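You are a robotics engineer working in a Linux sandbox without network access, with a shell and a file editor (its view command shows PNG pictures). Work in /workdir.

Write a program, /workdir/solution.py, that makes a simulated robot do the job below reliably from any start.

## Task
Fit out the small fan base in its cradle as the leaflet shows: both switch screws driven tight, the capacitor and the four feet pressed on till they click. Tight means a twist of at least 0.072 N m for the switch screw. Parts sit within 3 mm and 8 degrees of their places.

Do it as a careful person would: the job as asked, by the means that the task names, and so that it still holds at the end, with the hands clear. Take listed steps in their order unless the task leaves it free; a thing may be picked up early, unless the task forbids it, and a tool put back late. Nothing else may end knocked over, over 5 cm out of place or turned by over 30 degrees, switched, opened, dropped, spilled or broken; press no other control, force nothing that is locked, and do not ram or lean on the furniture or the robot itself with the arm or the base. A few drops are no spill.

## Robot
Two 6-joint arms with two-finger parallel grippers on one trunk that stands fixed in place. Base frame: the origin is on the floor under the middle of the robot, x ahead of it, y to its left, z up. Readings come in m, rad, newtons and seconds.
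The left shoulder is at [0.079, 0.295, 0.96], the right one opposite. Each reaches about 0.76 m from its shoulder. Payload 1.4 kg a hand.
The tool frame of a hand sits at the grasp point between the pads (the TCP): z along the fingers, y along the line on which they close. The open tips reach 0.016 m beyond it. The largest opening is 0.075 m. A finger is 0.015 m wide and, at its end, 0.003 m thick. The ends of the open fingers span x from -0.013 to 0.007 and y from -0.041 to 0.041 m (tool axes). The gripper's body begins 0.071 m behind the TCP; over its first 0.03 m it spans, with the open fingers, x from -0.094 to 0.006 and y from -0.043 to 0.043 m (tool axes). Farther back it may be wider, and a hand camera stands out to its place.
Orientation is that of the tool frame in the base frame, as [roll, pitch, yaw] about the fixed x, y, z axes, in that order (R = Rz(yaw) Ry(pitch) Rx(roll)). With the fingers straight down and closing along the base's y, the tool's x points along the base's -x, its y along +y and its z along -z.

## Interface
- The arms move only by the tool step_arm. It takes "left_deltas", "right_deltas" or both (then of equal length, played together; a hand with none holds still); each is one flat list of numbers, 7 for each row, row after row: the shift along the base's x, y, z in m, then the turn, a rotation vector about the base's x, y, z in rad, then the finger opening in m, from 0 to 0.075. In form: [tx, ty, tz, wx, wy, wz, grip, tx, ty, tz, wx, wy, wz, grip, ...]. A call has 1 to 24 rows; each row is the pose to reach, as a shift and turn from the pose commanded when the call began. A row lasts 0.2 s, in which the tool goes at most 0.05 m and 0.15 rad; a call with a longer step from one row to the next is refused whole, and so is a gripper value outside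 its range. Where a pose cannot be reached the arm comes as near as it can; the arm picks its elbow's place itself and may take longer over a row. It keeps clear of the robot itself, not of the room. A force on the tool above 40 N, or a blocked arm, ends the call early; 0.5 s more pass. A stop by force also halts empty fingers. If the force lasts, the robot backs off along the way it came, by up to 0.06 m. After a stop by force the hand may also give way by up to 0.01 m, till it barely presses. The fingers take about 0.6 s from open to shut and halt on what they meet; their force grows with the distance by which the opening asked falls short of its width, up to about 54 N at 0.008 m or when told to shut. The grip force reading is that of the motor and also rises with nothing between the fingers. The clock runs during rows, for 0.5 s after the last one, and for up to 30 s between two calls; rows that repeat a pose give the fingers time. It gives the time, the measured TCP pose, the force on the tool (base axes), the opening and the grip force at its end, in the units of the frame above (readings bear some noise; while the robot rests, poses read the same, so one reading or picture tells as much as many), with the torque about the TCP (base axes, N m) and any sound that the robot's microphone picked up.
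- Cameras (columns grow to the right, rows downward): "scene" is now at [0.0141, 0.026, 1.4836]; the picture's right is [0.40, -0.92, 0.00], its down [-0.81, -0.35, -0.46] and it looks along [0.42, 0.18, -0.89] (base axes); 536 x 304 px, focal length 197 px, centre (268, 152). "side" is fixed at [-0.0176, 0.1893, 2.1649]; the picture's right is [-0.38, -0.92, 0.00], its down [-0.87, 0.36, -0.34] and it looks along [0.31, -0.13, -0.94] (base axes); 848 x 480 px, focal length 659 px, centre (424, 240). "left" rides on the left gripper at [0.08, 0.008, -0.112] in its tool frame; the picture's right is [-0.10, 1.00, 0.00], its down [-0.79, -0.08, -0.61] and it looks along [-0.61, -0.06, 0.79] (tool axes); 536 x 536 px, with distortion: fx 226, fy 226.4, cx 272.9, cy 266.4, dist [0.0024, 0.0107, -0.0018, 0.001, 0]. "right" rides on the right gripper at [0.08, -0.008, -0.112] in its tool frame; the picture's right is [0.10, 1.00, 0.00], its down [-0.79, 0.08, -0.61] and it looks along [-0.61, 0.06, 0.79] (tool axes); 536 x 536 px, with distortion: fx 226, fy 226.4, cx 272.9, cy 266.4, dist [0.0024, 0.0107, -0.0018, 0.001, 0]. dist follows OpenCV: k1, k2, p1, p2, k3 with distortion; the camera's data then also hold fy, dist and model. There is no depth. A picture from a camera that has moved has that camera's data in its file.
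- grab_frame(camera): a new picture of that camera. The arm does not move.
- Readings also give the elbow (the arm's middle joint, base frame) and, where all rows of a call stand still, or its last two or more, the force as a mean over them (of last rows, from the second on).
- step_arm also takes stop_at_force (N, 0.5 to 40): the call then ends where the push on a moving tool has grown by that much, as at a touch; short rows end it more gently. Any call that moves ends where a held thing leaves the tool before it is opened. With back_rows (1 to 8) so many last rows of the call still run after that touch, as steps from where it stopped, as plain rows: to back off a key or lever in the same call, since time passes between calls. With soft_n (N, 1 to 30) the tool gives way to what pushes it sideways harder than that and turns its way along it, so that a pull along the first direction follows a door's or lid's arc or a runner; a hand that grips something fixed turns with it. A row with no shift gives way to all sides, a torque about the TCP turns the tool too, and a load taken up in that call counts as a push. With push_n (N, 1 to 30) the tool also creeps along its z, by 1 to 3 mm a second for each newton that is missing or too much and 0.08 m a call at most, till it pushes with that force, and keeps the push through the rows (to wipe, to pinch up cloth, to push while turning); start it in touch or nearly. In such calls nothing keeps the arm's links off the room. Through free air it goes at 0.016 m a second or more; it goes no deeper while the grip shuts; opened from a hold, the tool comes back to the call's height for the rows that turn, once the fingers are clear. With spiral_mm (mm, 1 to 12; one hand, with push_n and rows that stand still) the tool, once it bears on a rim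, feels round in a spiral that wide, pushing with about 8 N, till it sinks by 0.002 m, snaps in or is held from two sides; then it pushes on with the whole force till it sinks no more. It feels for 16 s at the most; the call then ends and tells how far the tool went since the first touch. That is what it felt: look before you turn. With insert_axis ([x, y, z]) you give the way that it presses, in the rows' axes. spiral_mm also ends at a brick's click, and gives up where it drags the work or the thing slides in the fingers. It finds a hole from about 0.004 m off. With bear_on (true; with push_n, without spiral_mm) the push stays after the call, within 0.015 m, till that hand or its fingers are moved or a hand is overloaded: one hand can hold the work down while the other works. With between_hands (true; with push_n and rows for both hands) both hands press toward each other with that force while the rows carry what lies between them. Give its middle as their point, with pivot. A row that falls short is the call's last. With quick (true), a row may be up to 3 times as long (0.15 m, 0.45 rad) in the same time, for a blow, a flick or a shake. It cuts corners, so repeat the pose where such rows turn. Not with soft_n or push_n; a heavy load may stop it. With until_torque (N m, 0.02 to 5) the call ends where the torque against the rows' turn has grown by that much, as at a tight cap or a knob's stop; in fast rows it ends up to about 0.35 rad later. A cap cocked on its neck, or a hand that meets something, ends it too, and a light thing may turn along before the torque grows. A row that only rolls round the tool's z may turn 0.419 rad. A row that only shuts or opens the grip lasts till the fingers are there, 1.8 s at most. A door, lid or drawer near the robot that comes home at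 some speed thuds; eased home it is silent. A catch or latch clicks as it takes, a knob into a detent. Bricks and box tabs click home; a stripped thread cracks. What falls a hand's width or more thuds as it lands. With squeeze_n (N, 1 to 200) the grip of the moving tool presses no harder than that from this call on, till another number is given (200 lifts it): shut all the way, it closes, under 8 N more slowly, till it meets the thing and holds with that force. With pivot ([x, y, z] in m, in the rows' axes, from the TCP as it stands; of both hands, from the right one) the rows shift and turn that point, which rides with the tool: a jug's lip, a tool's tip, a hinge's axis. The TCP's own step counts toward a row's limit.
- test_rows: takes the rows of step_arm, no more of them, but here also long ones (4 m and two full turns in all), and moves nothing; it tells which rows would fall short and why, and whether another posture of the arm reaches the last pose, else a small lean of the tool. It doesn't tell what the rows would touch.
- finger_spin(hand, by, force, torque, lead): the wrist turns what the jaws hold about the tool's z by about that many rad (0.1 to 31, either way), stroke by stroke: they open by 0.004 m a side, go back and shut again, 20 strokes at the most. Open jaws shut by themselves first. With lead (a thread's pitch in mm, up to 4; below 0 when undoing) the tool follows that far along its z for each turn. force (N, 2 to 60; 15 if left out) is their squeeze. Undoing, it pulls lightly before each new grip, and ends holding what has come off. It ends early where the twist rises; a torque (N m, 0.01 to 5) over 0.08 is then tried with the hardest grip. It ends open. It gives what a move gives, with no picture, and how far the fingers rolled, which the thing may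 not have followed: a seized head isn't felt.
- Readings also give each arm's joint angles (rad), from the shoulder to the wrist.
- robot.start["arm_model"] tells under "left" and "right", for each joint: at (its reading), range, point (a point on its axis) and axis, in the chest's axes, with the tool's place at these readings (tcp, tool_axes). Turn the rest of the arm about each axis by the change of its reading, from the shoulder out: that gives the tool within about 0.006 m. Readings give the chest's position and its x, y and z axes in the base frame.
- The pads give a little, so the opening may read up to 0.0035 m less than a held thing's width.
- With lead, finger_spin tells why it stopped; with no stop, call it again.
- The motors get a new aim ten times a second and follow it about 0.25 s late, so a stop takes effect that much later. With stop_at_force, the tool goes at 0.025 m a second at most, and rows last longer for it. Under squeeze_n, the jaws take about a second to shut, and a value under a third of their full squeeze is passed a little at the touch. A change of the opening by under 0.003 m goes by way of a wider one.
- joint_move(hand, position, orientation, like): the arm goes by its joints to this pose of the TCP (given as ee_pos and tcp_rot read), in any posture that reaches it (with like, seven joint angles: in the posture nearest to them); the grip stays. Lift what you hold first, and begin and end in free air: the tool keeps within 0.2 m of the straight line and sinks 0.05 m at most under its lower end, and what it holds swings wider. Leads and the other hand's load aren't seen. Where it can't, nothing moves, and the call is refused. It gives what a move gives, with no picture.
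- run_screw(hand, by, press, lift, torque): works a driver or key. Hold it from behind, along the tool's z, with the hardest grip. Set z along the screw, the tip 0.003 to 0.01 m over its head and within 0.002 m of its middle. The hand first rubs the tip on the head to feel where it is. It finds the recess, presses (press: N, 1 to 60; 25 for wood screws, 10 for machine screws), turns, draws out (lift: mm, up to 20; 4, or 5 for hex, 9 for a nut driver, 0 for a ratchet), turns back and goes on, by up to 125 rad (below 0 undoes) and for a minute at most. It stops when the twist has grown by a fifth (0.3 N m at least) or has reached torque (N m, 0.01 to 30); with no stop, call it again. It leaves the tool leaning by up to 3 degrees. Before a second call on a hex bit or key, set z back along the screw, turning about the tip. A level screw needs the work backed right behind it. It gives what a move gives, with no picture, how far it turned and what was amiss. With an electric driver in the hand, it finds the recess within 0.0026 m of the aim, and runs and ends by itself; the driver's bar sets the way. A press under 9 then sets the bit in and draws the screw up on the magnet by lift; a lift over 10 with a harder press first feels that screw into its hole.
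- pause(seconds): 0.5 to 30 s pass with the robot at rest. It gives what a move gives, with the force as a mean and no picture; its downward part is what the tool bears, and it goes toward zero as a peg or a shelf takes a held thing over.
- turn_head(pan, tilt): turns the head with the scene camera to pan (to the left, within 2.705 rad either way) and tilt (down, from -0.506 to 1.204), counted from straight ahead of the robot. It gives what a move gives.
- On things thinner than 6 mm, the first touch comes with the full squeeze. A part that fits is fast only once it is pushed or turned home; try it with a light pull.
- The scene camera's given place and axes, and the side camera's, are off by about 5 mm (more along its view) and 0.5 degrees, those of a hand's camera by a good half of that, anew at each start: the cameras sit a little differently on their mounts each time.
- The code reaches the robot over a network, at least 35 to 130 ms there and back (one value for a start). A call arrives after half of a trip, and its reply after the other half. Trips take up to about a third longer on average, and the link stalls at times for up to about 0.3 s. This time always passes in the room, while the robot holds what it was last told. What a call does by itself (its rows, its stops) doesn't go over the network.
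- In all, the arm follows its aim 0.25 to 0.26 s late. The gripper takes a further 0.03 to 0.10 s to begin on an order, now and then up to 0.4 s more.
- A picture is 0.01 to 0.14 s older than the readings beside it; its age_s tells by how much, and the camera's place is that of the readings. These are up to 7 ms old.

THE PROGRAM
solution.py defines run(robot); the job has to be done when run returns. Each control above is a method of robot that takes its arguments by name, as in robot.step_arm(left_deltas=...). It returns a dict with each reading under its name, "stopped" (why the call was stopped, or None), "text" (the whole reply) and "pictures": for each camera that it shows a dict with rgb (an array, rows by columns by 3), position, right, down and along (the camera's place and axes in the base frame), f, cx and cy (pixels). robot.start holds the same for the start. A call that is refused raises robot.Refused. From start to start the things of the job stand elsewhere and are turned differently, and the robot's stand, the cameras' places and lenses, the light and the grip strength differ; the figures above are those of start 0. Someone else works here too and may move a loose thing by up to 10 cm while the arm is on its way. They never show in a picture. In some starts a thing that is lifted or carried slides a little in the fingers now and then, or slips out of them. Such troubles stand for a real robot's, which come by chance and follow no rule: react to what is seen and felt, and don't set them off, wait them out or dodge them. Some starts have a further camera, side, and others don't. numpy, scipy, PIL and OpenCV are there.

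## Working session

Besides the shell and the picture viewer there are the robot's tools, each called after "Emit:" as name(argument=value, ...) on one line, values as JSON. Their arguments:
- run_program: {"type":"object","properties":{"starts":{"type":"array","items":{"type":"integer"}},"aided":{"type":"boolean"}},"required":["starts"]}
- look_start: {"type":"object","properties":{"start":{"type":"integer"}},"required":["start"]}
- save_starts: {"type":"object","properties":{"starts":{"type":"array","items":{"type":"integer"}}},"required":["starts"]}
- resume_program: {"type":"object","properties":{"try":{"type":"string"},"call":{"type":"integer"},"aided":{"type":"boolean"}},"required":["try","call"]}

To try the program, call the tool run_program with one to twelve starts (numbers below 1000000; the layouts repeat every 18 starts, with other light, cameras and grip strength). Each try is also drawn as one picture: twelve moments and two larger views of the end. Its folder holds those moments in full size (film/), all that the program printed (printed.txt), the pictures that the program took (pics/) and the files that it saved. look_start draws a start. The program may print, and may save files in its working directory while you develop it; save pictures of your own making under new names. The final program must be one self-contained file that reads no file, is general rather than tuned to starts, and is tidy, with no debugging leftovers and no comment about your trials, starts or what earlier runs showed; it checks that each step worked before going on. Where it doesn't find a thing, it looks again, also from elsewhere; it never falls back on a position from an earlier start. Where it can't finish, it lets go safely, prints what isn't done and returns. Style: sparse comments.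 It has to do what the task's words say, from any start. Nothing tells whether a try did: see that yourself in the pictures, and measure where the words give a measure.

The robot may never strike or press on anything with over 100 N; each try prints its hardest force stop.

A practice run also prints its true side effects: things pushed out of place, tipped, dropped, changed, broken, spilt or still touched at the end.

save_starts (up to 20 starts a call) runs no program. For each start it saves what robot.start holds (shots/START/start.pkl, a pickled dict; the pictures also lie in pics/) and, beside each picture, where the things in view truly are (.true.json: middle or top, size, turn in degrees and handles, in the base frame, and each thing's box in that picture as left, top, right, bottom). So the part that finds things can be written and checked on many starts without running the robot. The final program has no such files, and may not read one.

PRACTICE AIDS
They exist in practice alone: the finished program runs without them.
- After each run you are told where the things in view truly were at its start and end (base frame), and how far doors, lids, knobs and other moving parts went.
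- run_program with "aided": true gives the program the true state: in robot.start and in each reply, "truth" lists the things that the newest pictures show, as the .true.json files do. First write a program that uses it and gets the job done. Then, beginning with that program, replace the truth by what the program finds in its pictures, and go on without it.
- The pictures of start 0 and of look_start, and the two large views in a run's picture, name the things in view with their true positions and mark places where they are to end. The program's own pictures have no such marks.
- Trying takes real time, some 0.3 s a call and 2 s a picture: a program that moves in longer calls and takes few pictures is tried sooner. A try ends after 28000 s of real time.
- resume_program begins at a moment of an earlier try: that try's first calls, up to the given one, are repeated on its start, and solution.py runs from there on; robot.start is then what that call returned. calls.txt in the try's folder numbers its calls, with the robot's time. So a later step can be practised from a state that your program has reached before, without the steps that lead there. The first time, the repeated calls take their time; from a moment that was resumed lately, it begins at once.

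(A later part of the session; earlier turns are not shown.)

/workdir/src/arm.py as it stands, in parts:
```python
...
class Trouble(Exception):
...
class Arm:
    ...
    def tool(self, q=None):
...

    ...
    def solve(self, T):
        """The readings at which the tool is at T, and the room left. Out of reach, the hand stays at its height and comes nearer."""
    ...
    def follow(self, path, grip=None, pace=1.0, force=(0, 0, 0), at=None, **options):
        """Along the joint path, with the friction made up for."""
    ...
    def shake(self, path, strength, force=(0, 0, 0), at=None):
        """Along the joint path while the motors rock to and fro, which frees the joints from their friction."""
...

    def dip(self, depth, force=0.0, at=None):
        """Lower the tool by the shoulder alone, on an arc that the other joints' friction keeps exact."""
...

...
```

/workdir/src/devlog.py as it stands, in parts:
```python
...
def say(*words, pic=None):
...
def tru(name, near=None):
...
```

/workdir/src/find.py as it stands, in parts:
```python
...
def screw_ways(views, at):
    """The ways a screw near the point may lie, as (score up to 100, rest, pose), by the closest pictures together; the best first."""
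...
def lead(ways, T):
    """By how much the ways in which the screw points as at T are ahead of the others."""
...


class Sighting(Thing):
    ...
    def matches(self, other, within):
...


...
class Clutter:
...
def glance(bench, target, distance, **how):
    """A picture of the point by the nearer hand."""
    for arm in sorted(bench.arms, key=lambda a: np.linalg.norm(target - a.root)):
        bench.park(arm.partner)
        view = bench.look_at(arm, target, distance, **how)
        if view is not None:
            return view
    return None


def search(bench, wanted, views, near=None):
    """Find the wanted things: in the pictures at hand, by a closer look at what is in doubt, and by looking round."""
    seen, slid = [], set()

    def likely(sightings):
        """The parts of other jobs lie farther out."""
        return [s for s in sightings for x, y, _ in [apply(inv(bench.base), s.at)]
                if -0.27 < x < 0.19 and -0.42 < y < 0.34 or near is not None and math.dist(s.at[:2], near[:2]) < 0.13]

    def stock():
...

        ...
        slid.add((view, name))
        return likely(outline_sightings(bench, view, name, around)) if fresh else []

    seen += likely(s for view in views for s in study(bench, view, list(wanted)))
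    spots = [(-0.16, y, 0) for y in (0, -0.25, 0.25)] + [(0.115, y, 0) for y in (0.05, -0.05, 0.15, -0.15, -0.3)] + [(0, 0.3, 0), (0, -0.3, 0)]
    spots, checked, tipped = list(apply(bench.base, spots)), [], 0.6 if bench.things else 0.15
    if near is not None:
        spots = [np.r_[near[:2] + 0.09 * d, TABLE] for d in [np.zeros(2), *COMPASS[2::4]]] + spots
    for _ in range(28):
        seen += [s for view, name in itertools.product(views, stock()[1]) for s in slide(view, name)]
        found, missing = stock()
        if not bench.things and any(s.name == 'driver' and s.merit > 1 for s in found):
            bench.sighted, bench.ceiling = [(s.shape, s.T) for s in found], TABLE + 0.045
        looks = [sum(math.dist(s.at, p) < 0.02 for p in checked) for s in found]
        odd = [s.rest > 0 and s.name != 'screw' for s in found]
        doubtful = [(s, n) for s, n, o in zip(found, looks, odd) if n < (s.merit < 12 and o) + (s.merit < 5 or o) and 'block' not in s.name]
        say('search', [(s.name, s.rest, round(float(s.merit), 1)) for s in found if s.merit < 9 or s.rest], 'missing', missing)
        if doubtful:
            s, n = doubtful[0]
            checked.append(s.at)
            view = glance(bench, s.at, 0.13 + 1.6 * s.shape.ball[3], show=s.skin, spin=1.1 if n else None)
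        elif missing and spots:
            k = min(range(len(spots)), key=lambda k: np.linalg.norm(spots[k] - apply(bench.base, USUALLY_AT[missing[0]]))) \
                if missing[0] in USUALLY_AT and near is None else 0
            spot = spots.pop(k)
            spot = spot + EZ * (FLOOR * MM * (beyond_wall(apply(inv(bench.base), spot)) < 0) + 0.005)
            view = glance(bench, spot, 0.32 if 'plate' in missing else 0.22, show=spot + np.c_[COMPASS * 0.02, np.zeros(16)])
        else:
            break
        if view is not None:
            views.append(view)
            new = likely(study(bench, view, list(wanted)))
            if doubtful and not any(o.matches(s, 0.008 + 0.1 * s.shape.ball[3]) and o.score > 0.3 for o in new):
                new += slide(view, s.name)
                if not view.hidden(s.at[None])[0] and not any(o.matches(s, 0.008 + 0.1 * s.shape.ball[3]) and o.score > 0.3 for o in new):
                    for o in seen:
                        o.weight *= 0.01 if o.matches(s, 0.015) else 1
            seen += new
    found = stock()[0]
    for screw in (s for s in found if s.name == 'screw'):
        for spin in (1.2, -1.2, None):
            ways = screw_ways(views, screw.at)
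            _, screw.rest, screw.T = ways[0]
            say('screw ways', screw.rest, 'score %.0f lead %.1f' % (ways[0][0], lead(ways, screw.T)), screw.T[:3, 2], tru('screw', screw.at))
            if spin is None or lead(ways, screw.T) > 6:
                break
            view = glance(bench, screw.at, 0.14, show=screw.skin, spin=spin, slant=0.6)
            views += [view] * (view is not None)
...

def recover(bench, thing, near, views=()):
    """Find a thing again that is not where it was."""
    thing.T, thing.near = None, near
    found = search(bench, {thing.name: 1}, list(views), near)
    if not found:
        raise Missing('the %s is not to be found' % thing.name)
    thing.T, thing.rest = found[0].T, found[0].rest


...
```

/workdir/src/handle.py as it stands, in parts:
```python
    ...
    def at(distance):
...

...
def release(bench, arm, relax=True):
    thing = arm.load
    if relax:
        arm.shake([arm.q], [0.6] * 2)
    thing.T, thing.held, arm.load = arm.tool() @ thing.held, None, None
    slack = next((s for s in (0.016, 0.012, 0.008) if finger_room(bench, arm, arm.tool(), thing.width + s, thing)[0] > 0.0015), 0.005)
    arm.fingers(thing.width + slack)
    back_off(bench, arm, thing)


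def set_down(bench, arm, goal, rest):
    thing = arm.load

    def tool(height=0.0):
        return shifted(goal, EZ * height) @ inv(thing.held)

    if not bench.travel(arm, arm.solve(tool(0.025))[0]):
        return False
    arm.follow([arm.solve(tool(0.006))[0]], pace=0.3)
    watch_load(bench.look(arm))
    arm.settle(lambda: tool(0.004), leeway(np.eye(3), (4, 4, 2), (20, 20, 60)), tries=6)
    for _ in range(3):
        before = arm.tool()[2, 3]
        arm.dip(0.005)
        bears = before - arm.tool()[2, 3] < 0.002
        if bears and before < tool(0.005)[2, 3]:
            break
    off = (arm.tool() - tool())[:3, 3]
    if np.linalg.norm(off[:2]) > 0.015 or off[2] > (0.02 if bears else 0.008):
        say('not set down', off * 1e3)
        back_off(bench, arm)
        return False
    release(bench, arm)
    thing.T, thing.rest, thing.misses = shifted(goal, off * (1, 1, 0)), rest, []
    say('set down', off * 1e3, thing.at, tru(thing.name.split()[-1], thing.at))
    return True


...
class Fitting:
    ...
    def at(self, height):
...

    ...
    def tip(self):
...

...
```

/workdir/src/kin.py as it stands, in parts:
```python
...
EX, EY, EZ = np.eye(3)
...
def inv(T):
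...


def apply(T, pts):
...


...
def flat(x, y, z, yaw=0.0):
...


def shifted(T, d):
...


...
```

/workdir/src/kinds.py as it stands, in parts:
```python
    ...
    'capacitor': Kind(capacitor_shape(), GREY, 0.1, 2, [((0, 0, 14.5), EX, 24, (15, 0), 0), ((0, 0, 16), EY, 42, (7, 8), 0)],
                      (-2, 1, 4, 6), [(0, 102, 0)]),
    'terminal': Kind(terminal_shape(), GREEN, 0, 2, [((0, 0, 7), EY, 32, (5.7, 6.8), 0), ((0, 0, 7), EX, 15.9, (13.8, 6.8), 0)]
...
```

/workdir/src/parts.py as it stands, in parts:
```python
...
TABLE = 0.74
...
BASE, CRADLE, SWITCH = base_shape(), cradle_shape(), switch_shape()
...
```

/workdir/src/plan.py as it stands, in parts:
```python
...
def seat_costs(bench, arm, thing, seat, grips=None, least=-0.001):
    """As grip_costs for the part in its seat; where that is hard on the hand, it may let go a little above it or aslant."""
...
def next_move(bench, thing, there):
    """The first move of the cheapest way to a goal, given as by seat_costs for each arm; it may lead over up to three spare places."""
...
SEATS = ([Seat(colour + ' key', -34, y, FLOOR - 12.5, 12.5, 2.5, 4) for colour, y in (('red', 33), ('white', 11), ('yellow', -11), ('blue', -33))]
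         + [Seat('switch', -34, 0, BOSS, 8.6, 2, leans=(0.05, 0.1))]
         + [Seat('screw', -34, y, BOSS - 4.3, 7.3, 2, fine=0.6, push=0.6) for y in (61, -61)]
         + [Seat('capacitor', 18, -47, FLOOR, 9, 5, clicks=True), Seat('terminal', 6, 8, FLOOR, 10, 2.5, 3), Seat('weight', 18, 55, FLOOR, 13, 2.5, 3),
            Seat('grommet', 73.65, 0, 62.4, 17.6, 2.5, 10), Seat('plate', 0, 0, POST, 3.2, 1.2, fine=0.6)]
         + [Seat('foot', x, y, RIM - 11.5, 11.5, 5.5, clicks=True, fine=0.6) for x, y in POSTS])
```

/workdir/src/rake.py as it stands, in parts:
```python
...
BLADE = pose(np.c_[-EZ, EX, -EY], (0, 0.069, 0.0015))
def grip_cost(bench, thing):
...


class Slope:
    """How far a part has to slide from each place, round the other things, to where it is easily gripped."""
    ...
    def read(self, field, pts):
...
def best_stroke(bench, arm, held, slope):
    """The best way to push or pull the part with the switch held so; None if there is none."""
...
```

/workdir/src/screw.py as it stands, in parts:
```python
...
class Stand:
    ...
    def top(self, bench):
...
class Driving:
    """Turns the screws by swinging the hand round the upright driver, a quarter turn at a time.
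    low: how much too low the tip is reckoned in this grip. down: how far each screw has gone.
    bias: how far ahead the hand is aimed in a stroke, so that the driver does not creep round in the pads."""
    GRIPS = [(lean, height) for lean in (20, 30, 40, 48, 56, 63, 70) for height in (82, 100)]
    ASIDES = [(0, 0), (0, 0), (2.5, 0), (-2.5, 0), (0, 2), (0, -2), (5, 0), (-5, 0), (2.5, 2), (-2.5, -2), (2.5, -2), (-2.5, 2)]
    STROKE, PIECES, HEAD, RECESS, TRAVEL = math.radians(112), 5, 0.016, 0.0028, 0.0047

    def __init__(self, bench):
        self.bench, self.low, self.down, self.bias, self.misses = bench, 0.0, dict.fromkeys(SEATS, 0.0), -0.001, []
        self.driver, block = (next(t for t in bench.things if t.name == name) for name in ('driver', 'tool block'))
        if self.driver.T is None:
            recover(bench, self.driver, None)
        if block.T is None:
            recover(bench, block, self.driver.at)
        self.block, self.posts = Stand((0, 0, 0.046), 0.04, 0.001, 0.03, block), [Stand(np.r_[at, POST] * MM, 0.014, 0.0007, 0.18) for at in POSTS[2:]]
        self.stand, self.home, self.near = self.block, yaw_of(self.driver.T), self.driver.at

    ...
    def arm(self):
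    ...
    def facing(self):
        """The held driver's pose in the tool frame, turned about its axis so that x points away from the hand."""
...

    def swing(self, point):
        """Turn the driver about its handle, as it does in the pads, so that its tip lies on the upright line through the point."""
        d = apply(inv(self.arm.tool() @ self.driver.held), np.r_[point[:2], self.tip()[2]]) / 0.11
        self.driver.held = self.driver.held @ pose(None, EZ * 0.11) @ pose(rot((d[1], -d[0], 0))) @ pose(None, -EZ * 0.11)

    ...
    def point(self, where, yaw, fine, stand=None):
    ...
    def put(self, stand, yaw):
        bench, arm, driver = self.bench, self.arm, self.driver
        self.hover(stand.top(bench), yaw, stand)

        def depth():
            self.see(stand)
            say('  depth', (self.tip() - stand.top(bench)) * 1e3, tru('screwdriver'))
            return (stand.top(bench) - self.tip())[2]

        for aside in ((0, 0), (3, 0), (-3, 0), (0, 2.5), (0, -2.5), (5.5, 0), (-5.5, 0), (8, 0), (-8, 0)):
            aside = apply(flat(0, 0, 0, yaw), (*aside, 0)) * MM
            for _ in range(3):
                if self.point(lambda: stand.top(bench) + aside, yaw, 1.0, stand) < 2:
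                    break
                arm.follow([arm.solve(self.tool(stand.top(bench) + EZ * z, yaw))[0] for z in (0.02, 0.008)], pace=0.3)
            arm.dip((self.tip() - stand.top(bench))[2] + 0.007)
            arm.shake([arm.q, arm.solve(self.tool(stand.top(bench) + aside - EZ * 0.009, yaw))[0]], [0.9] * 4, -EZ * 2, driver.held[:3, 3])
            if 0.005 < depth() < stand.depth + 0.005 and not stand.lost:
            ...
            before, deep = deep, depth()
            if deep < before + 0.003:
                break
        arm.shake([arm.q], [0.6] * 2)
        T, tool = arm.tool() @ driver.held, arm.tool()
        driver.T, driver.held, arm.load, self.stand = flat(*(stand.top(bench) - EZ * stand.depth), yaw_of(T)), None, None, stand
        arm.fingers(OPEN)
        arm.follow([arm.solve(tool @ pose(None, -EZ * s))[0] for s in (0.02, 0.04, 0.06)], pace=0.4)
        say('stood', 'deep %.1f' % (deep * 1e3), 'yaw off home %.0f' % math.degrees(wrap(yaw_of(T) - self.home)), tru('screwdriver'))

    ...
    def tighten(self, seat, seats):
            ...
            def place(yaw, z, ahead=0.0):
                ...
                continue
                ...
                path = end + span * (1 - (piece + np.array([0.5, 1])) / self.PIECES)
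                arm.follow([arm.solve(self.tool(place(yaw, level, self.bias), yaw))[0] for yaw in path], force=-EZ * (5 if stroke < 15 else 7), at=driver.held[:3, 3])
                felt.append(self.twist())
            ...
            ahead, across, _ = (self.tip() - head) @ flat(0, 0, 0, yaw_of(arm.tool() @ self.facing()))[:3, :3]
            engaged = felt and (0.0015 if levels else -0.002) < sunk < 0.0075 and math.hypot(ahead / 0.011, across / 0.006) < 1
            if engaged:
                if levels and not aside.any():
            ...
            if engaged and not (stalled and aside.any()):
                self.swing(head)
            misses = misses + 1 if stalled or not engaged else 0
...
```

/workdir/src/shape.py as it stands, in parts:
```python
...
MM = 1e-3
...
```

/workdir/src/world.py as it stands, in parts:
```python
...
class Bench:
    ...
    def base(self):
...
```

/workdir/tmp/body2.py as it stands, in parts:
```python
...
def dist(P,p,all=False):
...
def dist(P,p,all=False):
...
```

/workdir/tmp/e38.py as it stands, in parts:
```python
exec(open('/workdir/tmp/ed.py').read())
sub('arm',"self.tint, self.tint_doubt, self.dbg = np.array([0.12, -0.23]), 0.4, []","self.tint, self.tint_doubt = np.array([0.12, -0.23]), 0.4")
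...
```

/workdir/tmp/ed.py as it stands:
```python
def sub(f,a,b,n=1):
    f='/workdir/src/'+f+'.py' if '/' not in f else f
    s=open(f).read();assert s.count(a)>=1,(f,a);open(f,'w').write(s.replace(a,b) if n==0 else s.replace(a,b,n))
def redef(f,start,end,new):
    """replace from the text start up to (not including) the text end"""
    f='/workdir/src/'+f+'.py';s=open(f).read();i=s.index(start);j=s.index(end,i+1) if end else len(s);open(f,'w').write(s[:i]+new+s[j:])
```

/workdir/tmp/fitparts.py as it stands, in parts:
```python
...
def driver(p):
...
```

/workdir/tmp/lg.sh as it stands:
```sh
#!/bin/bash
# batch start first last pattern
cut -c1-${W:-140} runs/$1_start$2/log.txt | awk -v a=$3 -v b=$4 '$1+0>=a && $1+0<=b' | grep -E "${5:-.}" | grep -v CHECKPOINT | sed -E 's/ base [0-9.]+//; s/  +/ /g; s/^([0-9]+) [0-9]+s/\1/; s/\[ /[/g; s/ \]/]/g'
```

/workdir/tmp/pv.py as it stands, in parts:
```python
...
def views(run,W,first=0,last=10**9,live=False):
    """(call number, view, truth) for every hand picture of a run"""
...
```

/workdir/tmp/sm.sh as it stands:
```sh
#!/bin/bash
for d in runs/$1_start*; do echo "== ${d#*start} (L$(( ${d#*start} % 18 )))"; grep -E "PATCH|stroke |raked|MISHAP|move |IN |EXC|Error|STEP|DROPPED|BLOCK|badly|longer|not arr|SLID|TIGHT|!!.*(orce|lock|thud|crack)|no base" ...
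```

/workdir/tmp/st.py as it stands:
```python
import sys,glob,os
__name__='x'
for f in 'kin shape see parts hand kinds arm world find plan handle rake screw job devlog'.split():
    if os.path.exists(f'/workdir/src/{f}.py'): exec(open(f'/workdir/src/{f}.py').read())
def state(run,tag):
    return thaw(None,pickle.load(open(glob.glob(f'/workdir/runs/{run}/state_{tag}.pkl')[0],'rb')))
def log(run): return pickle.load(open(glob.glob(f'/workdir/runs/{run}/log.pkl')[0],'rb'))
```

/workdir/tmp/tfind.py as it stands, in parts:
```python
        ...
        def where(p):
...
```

```bash
cd /workdir; grep -E -B3 -A4 "screw ways . score (12|49) " runs/03[3-7]*/log.txt | cut -c1-200 | sed -E 's/  +/ /g' | head -40
cat > tmp/fix1.py <<'E'
exec(open('/workdir/tmp/ed.py').read())
sub('kinds','[(0, 102, 0)]','[(0, 77.5, 0)]')
sub('handle','off[2] > (0.02 if bears else 0.008)','off[2] > 0.008')
sub('screw','''    def swing(self, point):
        """Turn the driver about its handle, as it does in the pads, so that its tip lies on the upright line through the point."""
        d = apply(inv(self.arm.tool() @ self.driver.held), np.r_[point[:2], self.tip()[2]]) / 0.11
''','''    def swing(self, point, across):
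        """Turn the driver about its handle, as it does in the pads, so that its tip lies on the upright line through the point.
        Across the pads it cannot turn, so there it is corrected by no more than this."""
        limit = np.array([0.02, across, 0])
        d = apply(inv(self.arm.tool() @ self.facing()), np.r_[point[:2], self.tip()[2]]).clip(-limit, limit)
        d = self.driver.held[:3, :3].T @ self.facing()[:3, :3] @ d / 0.11
''')
redef('screw','''        for aside in ((0, 0), (3, 0), (-3, 0), (0, 2.5)''','''        arm.shake([arm.q], [0.6] * 2)
        T, tool''','''        def sinks(aside):
            """False if the tip stays on top of the stand or slides down beside it."""
            arm.dip((self.tip() - stand.top(bench))[2] + 0.007)
            arm.shake([arm.q, arm.solve(self.tool(stand.top(bench) + aside - EZ * 0.009, yaw))[0]], [0.9] * 4, -EZ * 2, driver.held[:3, 3])
            deep, held, most = depth(), driver.held, stand.depth + (0.02 if stand.block else 0.0065)
            if not 0.005 < deep < most - 0.0015 or stand.lost or math.dist(self.tip()[:2], (stand.top(bench) + aside)[:2]) > 0.006:
                return False
            self.swing(stand.top(bench), 0.003)
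            while deep < min(most, 0.04):
                path = [arm.solve(self.tool(stand.top(bench) - EZ * (deep + s), yaw))[0] for s in (0.006, 0.012)]
                arm.shake([arm.q] + path, [0.8] * 4, -EZ * 1.5, driver.held[:3, 3])
                before, deep = deep, depth()
                if deep < before + 0.003:
                    break
            if deep > most:
                driver.held = held
            say('stood', 'deep %.1f' % (deep * 1e3))
            return deep <= most

        for aside in self.STAND_ASIDES:
            aside = apply(flat(0, 0, 0, yaw), (*aside, 0)) * MM
            for _ in range(3):
                if self.point(lambda: stand.top(bench) + aside, yaw, 1.0, stand) < 2:
                    break
                arm.follow([arm.solve(self.tool(stand.top(bench) + EZ * z, yaw))[0] for z in (0.02, 0.008)], pace=0.3)
            if sinks(aside):
                break
            arm.follow([arm.solve(self.tool(at, yaw))[0] for at in (np.r_[self.tip()[:2], stand.top(bench)[2] + 0.005], stand.top(bench) + EZ * 0.008)], pace=0.3)
        else:
            raise Trouble('the driver does not go into its stand')
''')
sub('screw',"""        say('stood', 'deep %.1f' % (deep * 1e3), 'yaw off home""","""        say('stood', 'yaw off home""")
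sub('screw','''    STROKE, PIECES,''','''    STAND_ASIDES = [(0, 0), (3, 0), (-3, 0), (0, 2.5), (0, -2.5), (5.5, 0), (-5.5, 0), (3, 3), (-3, -3), (3, -3), (-3, 3), (8, 0), (-8, 0)]
    STROKE, PIECES,''')
sub('screw','dict.fromkeys(SEATS, 0.0), -0.001, []','dict.fromkeys(SEATS, 0.0), -0.002, []')
sub('screw','''                arm.follow([arm.solve(self.tool(place(yaw, level, self.bias), yaw))[0] for yaw in path]''','''                bias = self.bias * (1 if level < top[2] - 0.001 else piece / (self.PIECES - 1))
                arm.follow([arm.solve(self.tool(place(yaw, level, bias), yaw))[0] for yaw in path]''')
sub('screw','''            engaged = felt and (0.0015 if levels else -0.002) < sunk < 0.0075 and math.hypot(ahead / 0.011, across / 0.006) < 1
''','''            engaged = felt and (0.0015 if levels else -0.002) < sunk < 0.0075 and abs(ahead) < 0.01 and abs(across) < 0.0025 + abs(aside[1])
''')
sub('screw','self.swing(head)','self.swing(head, 0.0007 + abs(aside[1]))')

redef('find','''def search(bench''','''    def likely(''','''def settle_screw(bench, screw, views):
    """Find how a screw lies. False if the closest pictures show none there."""
    for spin in (1.2, -1.2, None):
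        ways = screw_ways(views, screw.at)
        _, screw.rest, screw.T = ways[0]
        say('screw ways', screw.rest, 'score %.0f lead %.1f' % (ways[0][0], lead(ways, screw.T)), screw.T[:3, 2], tru('screw', screw.at))
        if spin is None or lead(ways, screw.T) > 6:
            break
        view = glance(bench, screw.at, 0.14, show=screw.skin, spin=spin, slant=0.6)
        views += [view] * (view is not None)
    return ways[0][0] > 30


def false_screws(bench, found, views):
    """The screws among these that are none, or that are one already counted."""
    known = [t.at for t in bench.things if t.name == 'screw' and t.T is not None]
    for screw in (s for s in found if s.name == 'screw'):
        if settle_screw(bench, screw, views) and all(math.dist(screw.at[:2], at[:2]) > 0.005 for at in known):
            known.append(screw.at)
        else:
            yield screw


def search(bench, wanted, views, near=None):
    """Find the wanted things: in the pictures at hand, by a closer look at what is in doubt, and by looking round."""
    seen, slid = [], set()

''')
sub('find','''    for _ in range(28):
        seen += [s for view''','''    for turn in itertools.count():
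        seen += [s for view''')
sub('find','''        if doubtful:
            s, n = doubtful[0]''','''        if doubtful and turn < 28:
            s, n = doubtful[0]''')
sub('find','elif missing and spots:','elif missing and spots and turn < 28:')
sub('find','''        else:
            break
        if view is not None:
            views.append(view)
            new''','''        else:
            view, false = None, list(false_screws(bench, found, views))
            if not false or turn > 32:
                return [s for s in found if s not in false]
            seen = [s for s in seen if not any(s.matches(other, 0.007) for other in false)]
        if view is not None:
            views.append(view)
            new''')
redef('find','''    found = stock()[0]
    for screw in''','''

def recover(''','')
E
python tmp/fix1.py; sed -n '/^def search/,/^def recover/p' src/find.py | tail -42; cat src/devlog.py | sed -n 1,152p
```

```text
runs/034_start126/log.txt-501 755s move screw right cost 3.2 tilt 6 0 0.0 
runs/034_start126/log.txt-504 769s confirm screw share 0.40 lead -25.6 base 0.00 [ 6.9 -0.2 0.3]
runs/034_start126/log.txt-504 769s search [('screw', 0, 5.3)] missing []
runs/034_start126/log.txt:504 769s screw ways 1 score 12 lead 5.9 [-0.7 0.7 0.17] [([0.452, -0.24, 0.743], -20.0, 78)]
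runs/034_start126/log.txt-506 772s screw ways 1 score 97 lead 8.5 [-0.95 -0.25 0.17] [([0.452, -0.24, 0.743], -20.0, 78)]
runs/034_start126/log.txt-506 772s move screw right cost 3.3 tilt 9 None 0.0 rough
runs/034_start126/log.txt-508 780s confirm screw share 0.71 lead -14.1 base 0.00 [ 7.7 -15.8 1.4]
runs/034_start126/log.txt-508 780s search [('screw', 1, 0.2)] missing []
--
runs/034_start126/log.txt-607 1000s search [] missing ['screw']
runs/034_start126/log.txt-610 1007s search [('screw', 0, 0.4)] missing []
runs/034_start126/log.txt-612 1009s search [('screw', 0, 6.4)] missing []
runs/034_start126/log.txt:612 1009s screw ways 1 score 49 lead 25.1 [0. 0.98 0.17] [([0.452, -0.24, 0.743], -20.0, 78)]
runs/034_start126/log.txt-612 1009s move screw right cost 4.4 tilt 42 None 0.0 
runs/034_start126/log.txt-616 1022s confirm screw share 0.90 lead 26.6 base 0.00 [ 0.2 -3. -1.4]
runs/034_start126/log.txt-630 1033s take screw right q2 0.74 slack 20 room 7 off 1.0 n 5 [ 0.6 -0.5 0.5 6.9 -4.5 2.5] gap 7.6 of 9.0 share 0.50 base 0.00
runs/034_start126/log.txt-632 1034s gauge share 0.76 n 38 base 0.74 [ 0.6 -0.3 0.4 2.1 -0.3 -1.9]

    seen += likely(s for view in views for s in study(bench, view, list(wanted)))
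    spots = [(-0.16, y, 0) for y in (0, -0.25, 0.25)] + [(0.115, y, 0) for y in (0.05, -0.05, 0.15, -0.15, -0.3)] + [(0, 0.3, 0), (0, -0.3, 0)]
    spots, checked, tipped = list(apply(bench.base, spots)), [], 0.6 if bench.things else 0.15
    if near is not None:
        spots = [np.r_[near[:2] + 0.09 * d, TABLE] for d in [np.zeros(2), *COMPASS[2::4]]] + spots
    for turn in itertools.count():
        seen += [s for view, name in itertools.product(views, stock()[1]) for s in slide(view, name)]
        found, missing = stock()
        if not bench.things and any(s.name == 'driver' and s.merit > 1 for s in found):
            bench.sighted, bench.ceiling = [(s.shape, s.T) for s in found], TABLE + 0.045
        looks = [sum(math.dist(s.at, p) < 0.02 for p in checked) for s in found]
        odd = [s.rest > 0 and s.name != 'screw' for s in found]
        doubtful = [(s, n) for s, n, o in zip(found, looks, odd) if n < (s.merit < 12 and o) + (s.merit < 5 or o) and 'block' not in s.name]
        say('search', [(s.name, s.rest, round(float(s.merit), 1)) for s in found if s.merit < 9 or s.rest], 'missing', missing)
        if doubtful and turn < 28:
            s, n = doubtful[0]
            checked.append(s.at)
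            view = glance(bench, s.at, 0.13 + 1.6 * s.shape.ball[3], show=s.skin, spin=1.1 if n else None)
        elif missing and spots and turn < 28:
            k = min(range(len(spots)), key=lambda k: np.linalg.norm(spots[k] - apply(bench.base, USUALLY_AT[missing[0]]))) \
                if missing[0] in USUALLY_AT and near is None else 0
            spot = spots.pop(k)
            spot = spot + EZ * (FLOOR * MM * (beyond_wall(apply(inv(bench.base), spot)) < 0) + 0.005)
            view = glance(bench, spot, 0.32 if 'plate' in missing else 0.22, show=spot + np.c_[COMPASS * 0.02, np.zeros(16)])
        else:
            view, false = None, list(false_screws(bench, found, views))
            if not false or turn > 32:
                return [s for s in found if s not in false]
            seen = [s for s in seen if not any(s.matches(other, 0.007) for other in false)]
        if view is not None:
            views.append(view)
            new = likely(study(bench, view, list(wanted)))
            if doubtful and not any(o.matches(s, 0.008 + 0.1 * s.shape.ball[3]) and o.score > 0.3 for o in new):
                new += slide(view, s.name)
                if not view.hidden(s.at[None])[0] and not any(o.matches(s, 0.008 + 0.1 * s.shape.ball[3]) and o.score > 0.3 for o in new):
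                    for o in seen:
                        o.weight *= 0.01 if o.matches(s, 0.015) else 1
            seen += new


def recover(bench, thing, near, views=()):


import pickle, time, traceback, os, base64, zlib
np.set_printoptions(precision=1, suppress=True, linewidth=200)
SPY = None
class Enough(BaseException): pass
CAP = 1e9
class Spy:
    def __init__(s, robot):
        global SPY
        SPY = s
        s._r = robot; s.start = robot.start; s.Refused = robot.Refused; s.calls = []; s.n = 0; s.t = 0; s.truth = None; s.log = open('log.txt', 'w'); s.pics = 0
    def __getattr__(s, k):
        f = getattr(s._r, k)
        def g(**kw):
            s.n += 1
            if s.t > CAP: raise Enough()
            o = f(**kw); s.t = o.get('t', s.t)
            if o.get('truth') is not None: s.truth = o['truth']
            s.pics += k == 'grab_frame'
            if o.get('stopped') or extra(o.get('text', '')) and k != 'grab_frame': say('  !!', k, extra(o['text'])[:300])
            s.calls.append((k, kw, {a: ({c: {x: y for x, y in p.items() if x != 'rgb'} for c, p in b.items()} if a == 'pictures' else b) for a, b in o.items()}))
            return o
        return g
def extra(text):
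    return ' | '.join(l for l in text.split('\n') if l and ('out of reach' in l or not l.startswith(('left', 'right', 'chest', 'head', 't:', 'stops so far'))))
def draw(v, shape, T, size=300):
    uv = v.project(apply(T, shape.hull)); lo, hi = uv.min(0), uv.max(0); c = (lo + hi) / 2; r = min(max(hi - lo) / 2 * 1.25 + 14, 270); k = size / (2 * r)
    M = np.array([[k, 0, k * (0.5 - c[0] + r) - 0.5], [0, k, k * (0.5 - c[1] + r) - 0.5]])
    im = cv2.warpAffine(v.rgb, M, (size, size), flags=cv2.INTER_CUBIC).astype(np.float32)
    im = (255 * np.clip(im / max(np.percentile(im, 99.5), 1), 0, 1) ** 0.8).astype(np.uint8)[..., ::-1].copy()
    idx = v.visible(shape, T)
    if len(idx):
        for p in v.project(apply(T, shape.P[idx])) @ M[:, :2].T + M[:, 2]:
            cv2.circle(im, (int(p[0] * 16), int(p[1] * 16)), 12, (255, 0, 255), -1, cv2.LINE_AA, 4)
    return im[::-1, ::-1].copy()
def say(*words, pic=None):
    line = '%d %.0fs ' % (SPY.n, SPY.t) + ' '.join(np.array2string(w, precision=2 if abs(w).max() <= 1 else 1) if isinstance(w, np.ndarray) and w.size else str(w) for w in words)
    print(line, file=SPY.log, flush=True)
    for i, p in enumerate([] if pic is None else pic if isinstance(pic, list) else [pic]):
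        im = draw(*p); cv2.putText(im, '%d %s' % (SPY.n, words[0]), (3, 14), 0, 0.5, (0, 0, 255), 1)
        cv2.imwrite('dbg_%04d_%d.jpg' % (SPY.n, i), im)
def freeze(bench):
    arms = [{k: v for k, v in a.__dict__.items() if k not in ('robot', 'chain', 'load', 'partner')} | {'chain': a.chain.__dict__, 'load': bench.things.index(a.load) if a.load else None} for a in bench.arms]
    things = [{k: v for k, v in t.__dict__.items() if k not in ('kind', 'shape')} for t in bench.things]
    rest = {k: v for k, v in bench.__dict__.items() if k not in ('robot', 'arms', 'things', 'rig', 'clutter')}
    sight = [(bench.arms.index(s[0]),) + s[1:] for s in bench.rig.sightings]
    return dict(arms=arms, things=things, rest=rest, sight=sight, base=bench.rig.base, clutter=(bench.clutter.back, np.packbits(bench.clutter.field < 0)), floor=np.packbits(bench.clutter.floor == 0), n=SPY.n if SPY else 0, done=[s.done for s in SEATS])
def thaw(robot, d):
    W = Bench.__new__(Bench); W.__dict__.update(d['rest']); W.robot = robot; W.things = []; W.arms = []
    for t in d['things']:
        th = Thing(t['name'], None, 0); th.__dict__.update(t); W.things.append(th)
    for a in d['arms']:
        A = Arm.__new__(Arm); A.__dict__.update(a); A.dbg = []; A.robot = robot; A.chain = Chain.__new__(Chain); A.chain.__dict__.update(a['chain'])
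        A.load = None if a['load'] is None else W.things[a['load']]; W.arms.append(A)
    W.arms[0].partner, W.arms[1].partner = W.arms[::-1]
    for a in W.arms: a.adrift = a.halted = False
    W.rig = Rig(W.arms, d['base']); W.rig.sightings = [(W.arms[s[0]],) + s[1:] for s in d['sight']]
    W.clutter = Clutter.__new__(Clutter); W.clutter.back = d['clutter'][0]
    solid = np.unpackbits(d['clutter'][1])[:np.prod(Clutter.CELLS)].reshape(Clutter.CELLS) > 0
    W.clutter.field = ndimage.distance_transform_edt(~solid).astype(np.float32) * Clutter.STEP - 0.002
    fl = np.unpackbits(d['floor'])[:104 * 200].reshape(104, 200) > 0 if 'floor' in d else solid.any(2)
    W.clutter.floor = ndimage.distance_transform_edt(~fl).astype(np.float32) * Clutter.STEP
    for a in W.arms: a.__dict__.setdefault('more', np.zeros((2, 6))); a.__dict__.setdefault('tint_doubt', 0.4)
    W.__dict__.setdefault('sighted', [])
    for s, d in zip(SEATS, d.get('done', [])): s.done = d
    return W
def checkpoint(bench, tag):
    pickle.dump(freeze(bench), open('state_%s.pkl' % tag, 'wb')); say('CHECKPOINT', tag)
def resumed(robot):
    d = pickle.loads(zlib.decompress(base64.b64decode(STATE))); robot.n = d['n']
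    return thaw(robot, d)
def finish(robot):
    import resource
    print('calls', robot.n, 'pics', robot.pics, 't', robot.t, 'cpu', round(time.process_time()), 'MB', resource.getrusage(0).ru_maxrss // 1024)
    pickle.dump(dict(calls=robot.calls, start=robot.start), open('log.pkl', 'wb'))
def say_trouble(): trouble()
def trouble():
    say('EXC', traceback.format_exc()[-700:] if not isinstance(sys.exc_info()[1], Trouble) else sys.exc_info()[1])
def tru(name, near=None):
    L = [t for t in SPY.truth or [] if name in t['name'] and 'centre' in t and (name != 'screw' or 'driver' not in t['name'])]
    if near is not None: L = sorted(L, key=lambda t: np.linalg.norm(t['centre'] - near))[:1]
    return [(t['centre'], t['yaw'], t['tilt']) for t in L]
def tru_in(bench, thing, goal):
    """true centre of the thing less the model's centre in the seat, corrected by the true base"""
    L = tru(thing.name if 'key' not in thing.name else thing.name.split()[0], apply(goal, thing.kind.middle))
    if not L: return ''
    return 'TRUE %s tilt %s' % (np.round((np.array(L[0][0]) - apply(goal, thing.kind.middle)) * 1e3).astype(int).tolist(), L[0][2])
import sys
START = int(os.getcwd().split('start')[-1]) if 'start' in os.getcwd() else 0
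SHORT={'ballast weight':'weight','cord grommet':'grommet','piano switch':'switch','push-in foot':'foot','run capacitor':'capacitor','switch screw':'screw','terminal block':'terminal','vented base plate':'plate','yellow cross screwdriver':'driver'}
def patch(W):
    """compare the survey with the truth, and mend it"""
    seen=[]
    for L in [SPY.start.get('truth')]+[c[2].get('truth') for c in SPY.calls]:
        for t in L or []:
            if 'centre' in t and not any(o['name']==t['name'] and np.linalg.norm(np.subtract(o['centre'],t['centre']))<0.004 for o in seen): seen.append(t)
    b=[t for t in seen if t['name']=='small fan base']
    if not b: return say('no base in truth')
    b=b[0];M=W.base@inv(flat(b['centre'][0],b['centre'][1],TABLE,yaw_of(W.base)+wrap(math.radians(b['yaw']+90)-yaw_of(W.base),math.pi)))
    good=[t for t in W.things if 'block' in t.name]
    for t in seen:
        n=SHORT.get(t['name'],t['name'].replace('piano ',''))
        if n not in KINDS or 'block' in n: continue
        c=apply(M,t['centre']);k=KINDS[n];r=int(np.argmin([abs(np.degrees(np.arccos(R[2,2]))-t['tilt']) for R in k.rests]))
        m=[x for x in W.things if x.name==n and x.T is not None and np.linalg.norm((x.at-c)[:2])<0.008 and x.rest==r and (k.round or abs(wrap(yaw_of(x.T)-math.radians(t['yaw']+90)-yaw_of(M),math.pi))<0.2)]
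        if m: good.append(m[0])
        else:
            say('PATCH',n,apply(inv(W.base),c)*1e3,t['yaw'],t['tilt'],'had',[(apply(inv(W.base),x.at)*1e3,x.rest) for x in W.things if x.name==n and x.T is not None])
def steps(W,todo):
    for k in todo:
        t0=time.time()
        try:
            if k=='D':
                D=Driving(W);D.run(SEATS[5:7])
            elif k=='F':
                D=Driving(W);D.run(SEATS[5:7])
            elif k=='G':
                D=Driving(W);D.run(SEATS[5:6])
            elif k=='K': gather(W,SEATS[:4])
            elif k=='L': gather(W,SEATS[4:])
            elif k=='B': bring_feet_round(W)
            elif k=='R':
                D=Driving(W);D.fetch(SEATS[5:7]);D.put_back()
            else: fit_part(W,SEATS[k])
        except Exception:
            trouble()
            for a in W.arms:
                if a.load:
                    t=a.load;a.load=None;t.T=None;t.fitted=True;W.park(a);a.fingers(OPEN)
            if not isinstance(k,str): SEATS[k].done=True
        say('STEP',k,'real %.0f s'%(time.time()-t0));checkpoint(W,str(k))
_bench_look=Bench.look
def _spied(self,*a,**k):
    v=_bench_look(self,*a,**k)
    if SPY: SPY.view=v
    return v
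Bench.look=_spied
_point=Driving.point
def _pointed(self,where,*a,**k):
    off=_point(self,where,*a,**k)
    say(' point %.1f q2 %.2f' % (off, self.arm.q[2]), (self.tip() - where()) * 1e3)
    return off
Driving.point=_pointed
def say_slide(slide):
    if slide is None or abs(slide) > 0.001: say('  slide', slide)
def say_fit(self,tag):
    say(tag, untwist(inv(self.goal) @ self.arm.tool() @ self.thing.held)[3:] * 1e3, 'xyz', self.error * 1e3, 'base %.2f' % SPY.view.share,
        tru_in(self.bench, self.thing, self.goal), pic=(SPY.view, self.thing.shape, self.arm.tool() @ self.thing.held) if tag == ' stuck' else None)
def say_blade(tag,at,way,thing,pic):
    say(tag, 'along %.0f aside %.1f z %.1f' % (at @ way * 1e3, at @ np.cross(EZ, way) * 1e3, at[2] * 1e3), 'base %.2f' % SPY.view.share, tru(thing.name.split()[-1], thing.at), tru('switch'),
        pic=(SPY.view, SWITCH, SPY.view.load) if pic else None)
```

```bash
cd /workdir; cat > tmp/fix2.py <<'E'
exec(open('/workdir/tmp/ed.py').read())
sub('screw',"stand.depth + (0.02 if stand.block else 0.0065)","stand.depth + 0.0065")
sub('screw',"bias = self.bias * (1 if level < top[2] - 0.001 else piece / (self.PIECES - 1))","bias = self.bias * (level < top[2] - 0.001 or piece > 2)")
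sub('find',"if spin is None or lead(ways, screw.T) > 6:","if spin is None or lead(ways, screw.T) > 6 and ways[0][0] > 20:")
sub('find',"return ways[0][0] > 30","return ways[0][0] > 20")
E
python tmp/fix2.py
cat > tmp/t1.py <<'E'
exec(open('/workdir/tmp/st.py').read())
import time
W=state('037_start169','11')
cap=next(t for t in W.things if t.name=='capacitor')
print('cap',cap.rest,cap.at,apply(inv(W.base),cap.at))
for a in W.arms: a.fix=np.eye(4)
at=cap.at.copy()
for yaw in range(0,360,45):
    cap.rest=1;cap.T=flat(at[0],at[1],TABLE,math.radians(yaw))@cap.kind.rests[1];cap.misses=[]
    t0=time.time()
    m=next_move(W,cap,[seat_costs(W,a,cap,SEATS[7]) for a in W.arms])
    print(yaw,None if m is None else (m.arm.name,round(m.cost,1),m.rest),'%.1fs'%(time.time()-t0))
E
cat > tmp/t2.py <<'E'
exec(open('/workdir/tmp/st.py').read())
import time
W=state('037_start175','5')
s=[t for t in W.things if t.name=='screw']
s[1].T=W.base@flat(0.107,-0.047,0,0)@s[1].kind.rests[0];s[1].T[2,3]=TABLE;s[1].rest=0
for a in W.arms: a.fix=np.eye(4)
for t in W.things: print(t.name,(apply(inv(W.base),t.at)*1e3).round(), t.rest, end='; ')
print()
print('grip cost',grip_cost(W,s[1]), s[1].at)
switch = next(t for t in W.things if t.shape is SWITCH)
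G, _, own = switch.kind.grips
B = inv(BLADE) @ G
costs = {slant: np.where((B[:, 2, 3] > 0.1) & (B[:, 1, 1] > 0.9) & (B[:, 0, 2] > 0), ((B[:, 2, 2] + slant) / 0.1) ** 2, np.inf) for slant in (0.23, 0.48)}
usual = {slant: inv(G[(cost + own).argmin()]) for slant, cost in costs.items()}
for k in range(8):
    sl=Slope(W,s[1]);opts=[]
    for arm in W.arms:
        for sn in costs:
            st=best_stroke(W,arm,usual[sn],sl)
            if st: opts.append((st.cost+3*sn,arm.name,sn,st))
    if not opts: print('no stroke');break
    c,n,sn,st=min(opts,key=lambda o:o[0])
    s[1].T=shifted(s[1].T,st.way*st.length)
    gc=grip_cost(W,s[1])
    print(n,sn,round(c,1),st.way,st.length,(apply(inv(W.base),s[1].at)*1e3).round(),'grip',gc)
    if gc<=5: break
E
(timeout 100 python tmp/t1.py > tmp/t1.out 2>&1 &) ; timeout 100 python tmp/t2.py; sleep 5; cat tmp/t1.out; nproc
```

```text
foot [-124.  117.   12.] 0; parts block [ -43. -224.    7.] 0; foot [-210. -121.   12.] 0; white key [-34.  11.  40.] 0; switch [-177.  128.   11.] 0; terminal [-172. -257.    8.] 0; weight [ 105. -163.    8.] 0; plate [ -7. 256.  18.] 0; grommet [-148.  242.    7.] 0; foot [-168. -298.   12.] 0; tool block [ 153. -276.   21.] 0; foot [  52. -155.   12.] 0; screw [ -83. -344.    8.] 0; capacitor [-234.   28.   13.] 0; yellow key [-34. -11.  40.] 0; red key [-34.  33.  40.] 0; blue key [-34. -33.  40.] 0; driver [ 153. -275.   71.] 0; screw [107. -47.   8.] 0; 
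grip cost inf [0.7 0.1 0.7]
left 0.48 -0.5 [0. 1. 0.] 0.05 [106.   3.   8.] grip inf
left 0.48 -0.3 [0.3 1.  0. ] 0.04 [116.  42.   8.] grip inf
left 0.23 -2.9 [0. 1. 0.] 0.05 [116.  92.   8.] grip inf
left 0.23 -4.0 [-0.3  1.   0. ] 0.05 [102. 140.   8.] grip 2.2911926883190743
2
```

```bash
cd /workdir; sleep 8; cat tmp/t1.out; grep -h "raked screw" runs/03[3-7]*/log.txt | cut -c1-150 | sed -E 's/  +/ /g' | tail -20; grep -l "raked screw" runs/03[3-7]*/log.txt | tr '\n' ' '; W=200 tmp/lg.sh 035 139 133 1200 "stroke|raked|EXC|move screw|IN " | head -30
```

```text
cap 0 [ 0.5 -0.2  0.8] [-0.1 -0.4  0. ]
0 ('right', np.float64(6.3), 1) 2.7s
45 ('right', np.float64(6.1), 1) 2.4s
90 ('right', np.float64(6.0), 0) 2.5s
135 ('left', np.float64(6.1), 0) 2.2s
180 ('right', np.float64(6.2), 1) 2.2s
225 ('right', np.float64(6.2), 1) 2.3s
270 ('right', np.float64(6.1), 1) 2.3s
315 ('right', np.float64(6.3), 1) 2.3s
426 687s raked screw 1 [121.8 27.5] [0.63 0.23 0.74] [([0.637, 0.218, 0.743], -120.0, 78)]
458 734s raked screw 1 [106.8 69.9] [0.62 0.27 0.74] [([0.622, 0.261, 0.743], 138.0, 78)]
487 776s raked screw 1 [101.9 120.2] [0.61 0.32 0.74] [([0.617, 0.311, 0.743], -84.0, 78)]
523 824s raked screw 1 [102.1 159.3] [0.61 0.36 0.74] [([0.617, 0.349, 0.743], -132.0, 78)]
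254 380s raked screw 1 [121.1 -97.4] [ 0.65 -0.06 0.74] [([0.637, -0.056, 0.743], -133.0, 78)]
282 427s raked screw 1 [ 112.6 -127.1] [ 0.64 -0.09 0.74] [([0.628, -0.086, 0.743], 20.0, 78)]
350 547s raked screw 1 [ 72.7 -146.8] [ 0.6 -0.11 0.74] [([0.588, -0.106, 0.743], -11.0, 78)]
381 583s raked screw 1 [ 63.3 -162.7] [ 0.59 -0.13 0.74] [([0.578, -0.123, 0.743], -49.0, 78)]
247 348s raked screw 1 [ 99.6 -158.2] [ 0.66 -0.02 0.74] [([0.666, -0.018, 0.743], -55.0, 78)]
287 394s raked screw 1 [ 56.1 -175.2] [ 0.62 -0.03 0.74] [([0.621, -0.034, 0.743], -161.0, 78)]
275 398s raked screw 1 [136.1 -37.7] [0.65 0.17 0.74] [([0.65, 0.151, 0.743], -175.0, 78)]
325 475s raked screw 1 [113.7 -10.8] [0.63 0.19 0.74] [([0.629, 0.179, 0.743], 7.0, 78)]
361 522s raked screw 1 [103.2 37.5] [0.62 0.24 0.74] [([0.618, 0.228, 0.743], 11.0, 78)]
398 568s raked screw 1 [97.3 77.8] [0.61 0.28 0.74] [([0.612, 0.267, 0.743], 3.0, 78)]
427 606s raked screw 1 [ 95.3 118.2] [0.61 0.32 0.74] [([0.61, 0.308, 0.743], 20.0, 78)]
467 654s raked screw 1 [ 77.5 146.4] [0.59 0.35 0.74] [([0.592, 0.334, 0.743], 91.0, 78)]
290 403s raked screw 1 [ 119.9 -101.3] [ 0.65 -0.06 0.74] [([0.637, -0.06, 0.743], -123.0, 78)]
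318 447s raked screw 1 [ 107.7 -142. ] [ 0.64 -0.11 0.74] [([0.622, -0.1, 0.743], 131.0, 78)]
360 505s raked screw 1 [ 71.1 -160.8] [ 0.6 -0.12 0.74] [([0.587, -0.12, 0.743], 13.0, 78)]
394 551s raked screw 1 [ 30. -161.8] [ 0.56 -0.12 0.74] [([0.546, -0.12, 0.743], -21.0, 78)]
runs/034_start126/log.txt runs/034_start132/log.txt runs/035_start142/log.txt runs/035_start144/log.txt runs/035_start150/log.txt runs/037_start160/log.txt 133 raked yellow key 0 [25. 155.4] [0.64 0.29 0.75] [([0.64, 0.296, 0.753], -105.0, 0)]
```

```bash
cd /workdir; cat > tmp/t1.py <<'E'
exec(open('/workdir/tmp/st.py').read())
W=state('037_start169','11')
cap=next(t for t in W.things if t.name=='capacitor')
for a in W.arms: a.fix=np.eye(4)
at=cap.at.copy()
for yaw in (0,225):
    cap.rest=1;cap.T=flat(at[0],at[1],TABLE,math.radians(yaw))@cap.kind.rests[1];cap.misses=[]
    for k in range(5):
        m=next_move(W,cap,[seat_costs(W,a,cap,SEATS[7]) for a in W.arms])
        print(yaw,None if m is None else (m.arm.name,round(float(m.cost),1),m.rest))
        if m is None or m.rest is None: break
        cap.T,cap.rest=m.put@inv(m.G),m.rest
E
timeout 100 python tmp/t1.py | tr '\n' ';'; echo; for s in 160 163 164 165 166 167 170 171 172; do echo "== $s: $(grep -E 'EXC|IN .* attempt ([3-9]|1[0-9])|held badly|DROPPED|not set down|SLID|push home|rough|near seat|TIGHT|heard: (thud|pop|crack)' runs/037_start$s/log.txt | sed -E 's/^([0-9]+) [0-9]+s/\1/; s/ (cost|share|n) [0-9.-]+//g; s/\[.*//; s/ tilt.*(rough)/ \1/; s/ tilt.*//; s/ +/ /g' | cut -c1-50 | tr '\n' ';')"; done
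```

```text
0 ('right', 6.3, 1);0 ('left', 4.3, 1);0 ('left', 2.1, None);225 ('right', 6.2, 1);225 ('left', 4.4, None);
== 160: 231 DROPPED;1203 TIGHT 29 down 5.3;1825 TIGHT 29 down 5.6;1964 SLID was 0.27 ;1989 SLID was 0.26 ;2322 SLID was 0.43 ;
== 163: 875 TIGHT 25 down 4.4;1305 TIGHT 25 down 4.4;1690 SLID was 0.37 ;1743 SLID was 0.40 ;
== 164: 799 TIGHT 25 down 5.9;1304 TIGHT 25 down 7.3;1533 SLID was 0.50 ;1545 SLID was 0.46 ;1555 SLID was 0.45 ;1567 SLID was 0.46 ;1599 SLID was 0.26 ;1645 IN plate attempt 4;1688 SLID was 0.34 ;1885 IN foot attempt 5;1934 !! step_arm heard: pop;1935 push home foot left;
== 165: 1033 TIGHT 25 down 5.7;1476 TIGHT 25 down 6.8;1522 EXC the driver cannot be put back;1809 move foot left rough;1896 push home foot left;2048 push home foot left;
== 166: 1177 TIGHT 25 down 5.2;1654 TIGHT 25 down 5.4;1984 move foot right rough;1994 move foot left rough;2023 move foot right rough;2037 move foot right rough;2094 SLID was 0.48 ;2185 move foot right rough;2288 SLID was 0.42 ;
== 167: 227 SLID was 0.45 ;343 SLID was 0.43 ;1140 TIGHT 25 down 4.5;1688 TIGHT 26 down 4.6;1906 move terminal right rough;2348 SLID was 0.42 ;2407 SLID was 0.55 ;2431 SLID was 0.65 ;2451 SLID was 0.69 ;2465 SLID was 0.66 ;2489 SLID was 0.41 ;2543 SLID was 0.53 ;2562 IN foot attempt 9;
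== 170: 969 TIGHT 25 down 5.1;1479 TIGHT 25 down 4.8;1524 EXC the driver cannot be put back;1921 SLID was 0.41 ;
== 171: 867 TIGHT 25 down 6.2;1300 TIGHT 25 down 7.2;1527 SLID was 0.45 ;1535 SLID was 0.34 ;1537 SLID was 0.56 ;1755 SLID was 0.59 ;1761 push home foot left;
== 172: 877 TIGHT 25 down 4.4;1388 TIGHT 25 down 5.1;1511 push home capacitor left;1524 push home capacitor left;1544 near seat capacitor ;1550 move capacitor left rough;1552 move capacitor left rough;1554 move capacitor left rough;1557 move capacitor left rough;1578 move capacitor left rough;1613 move capacitor right rough;1901 SLID was 0.53 ;2023 SLID was 0.52 ;
```

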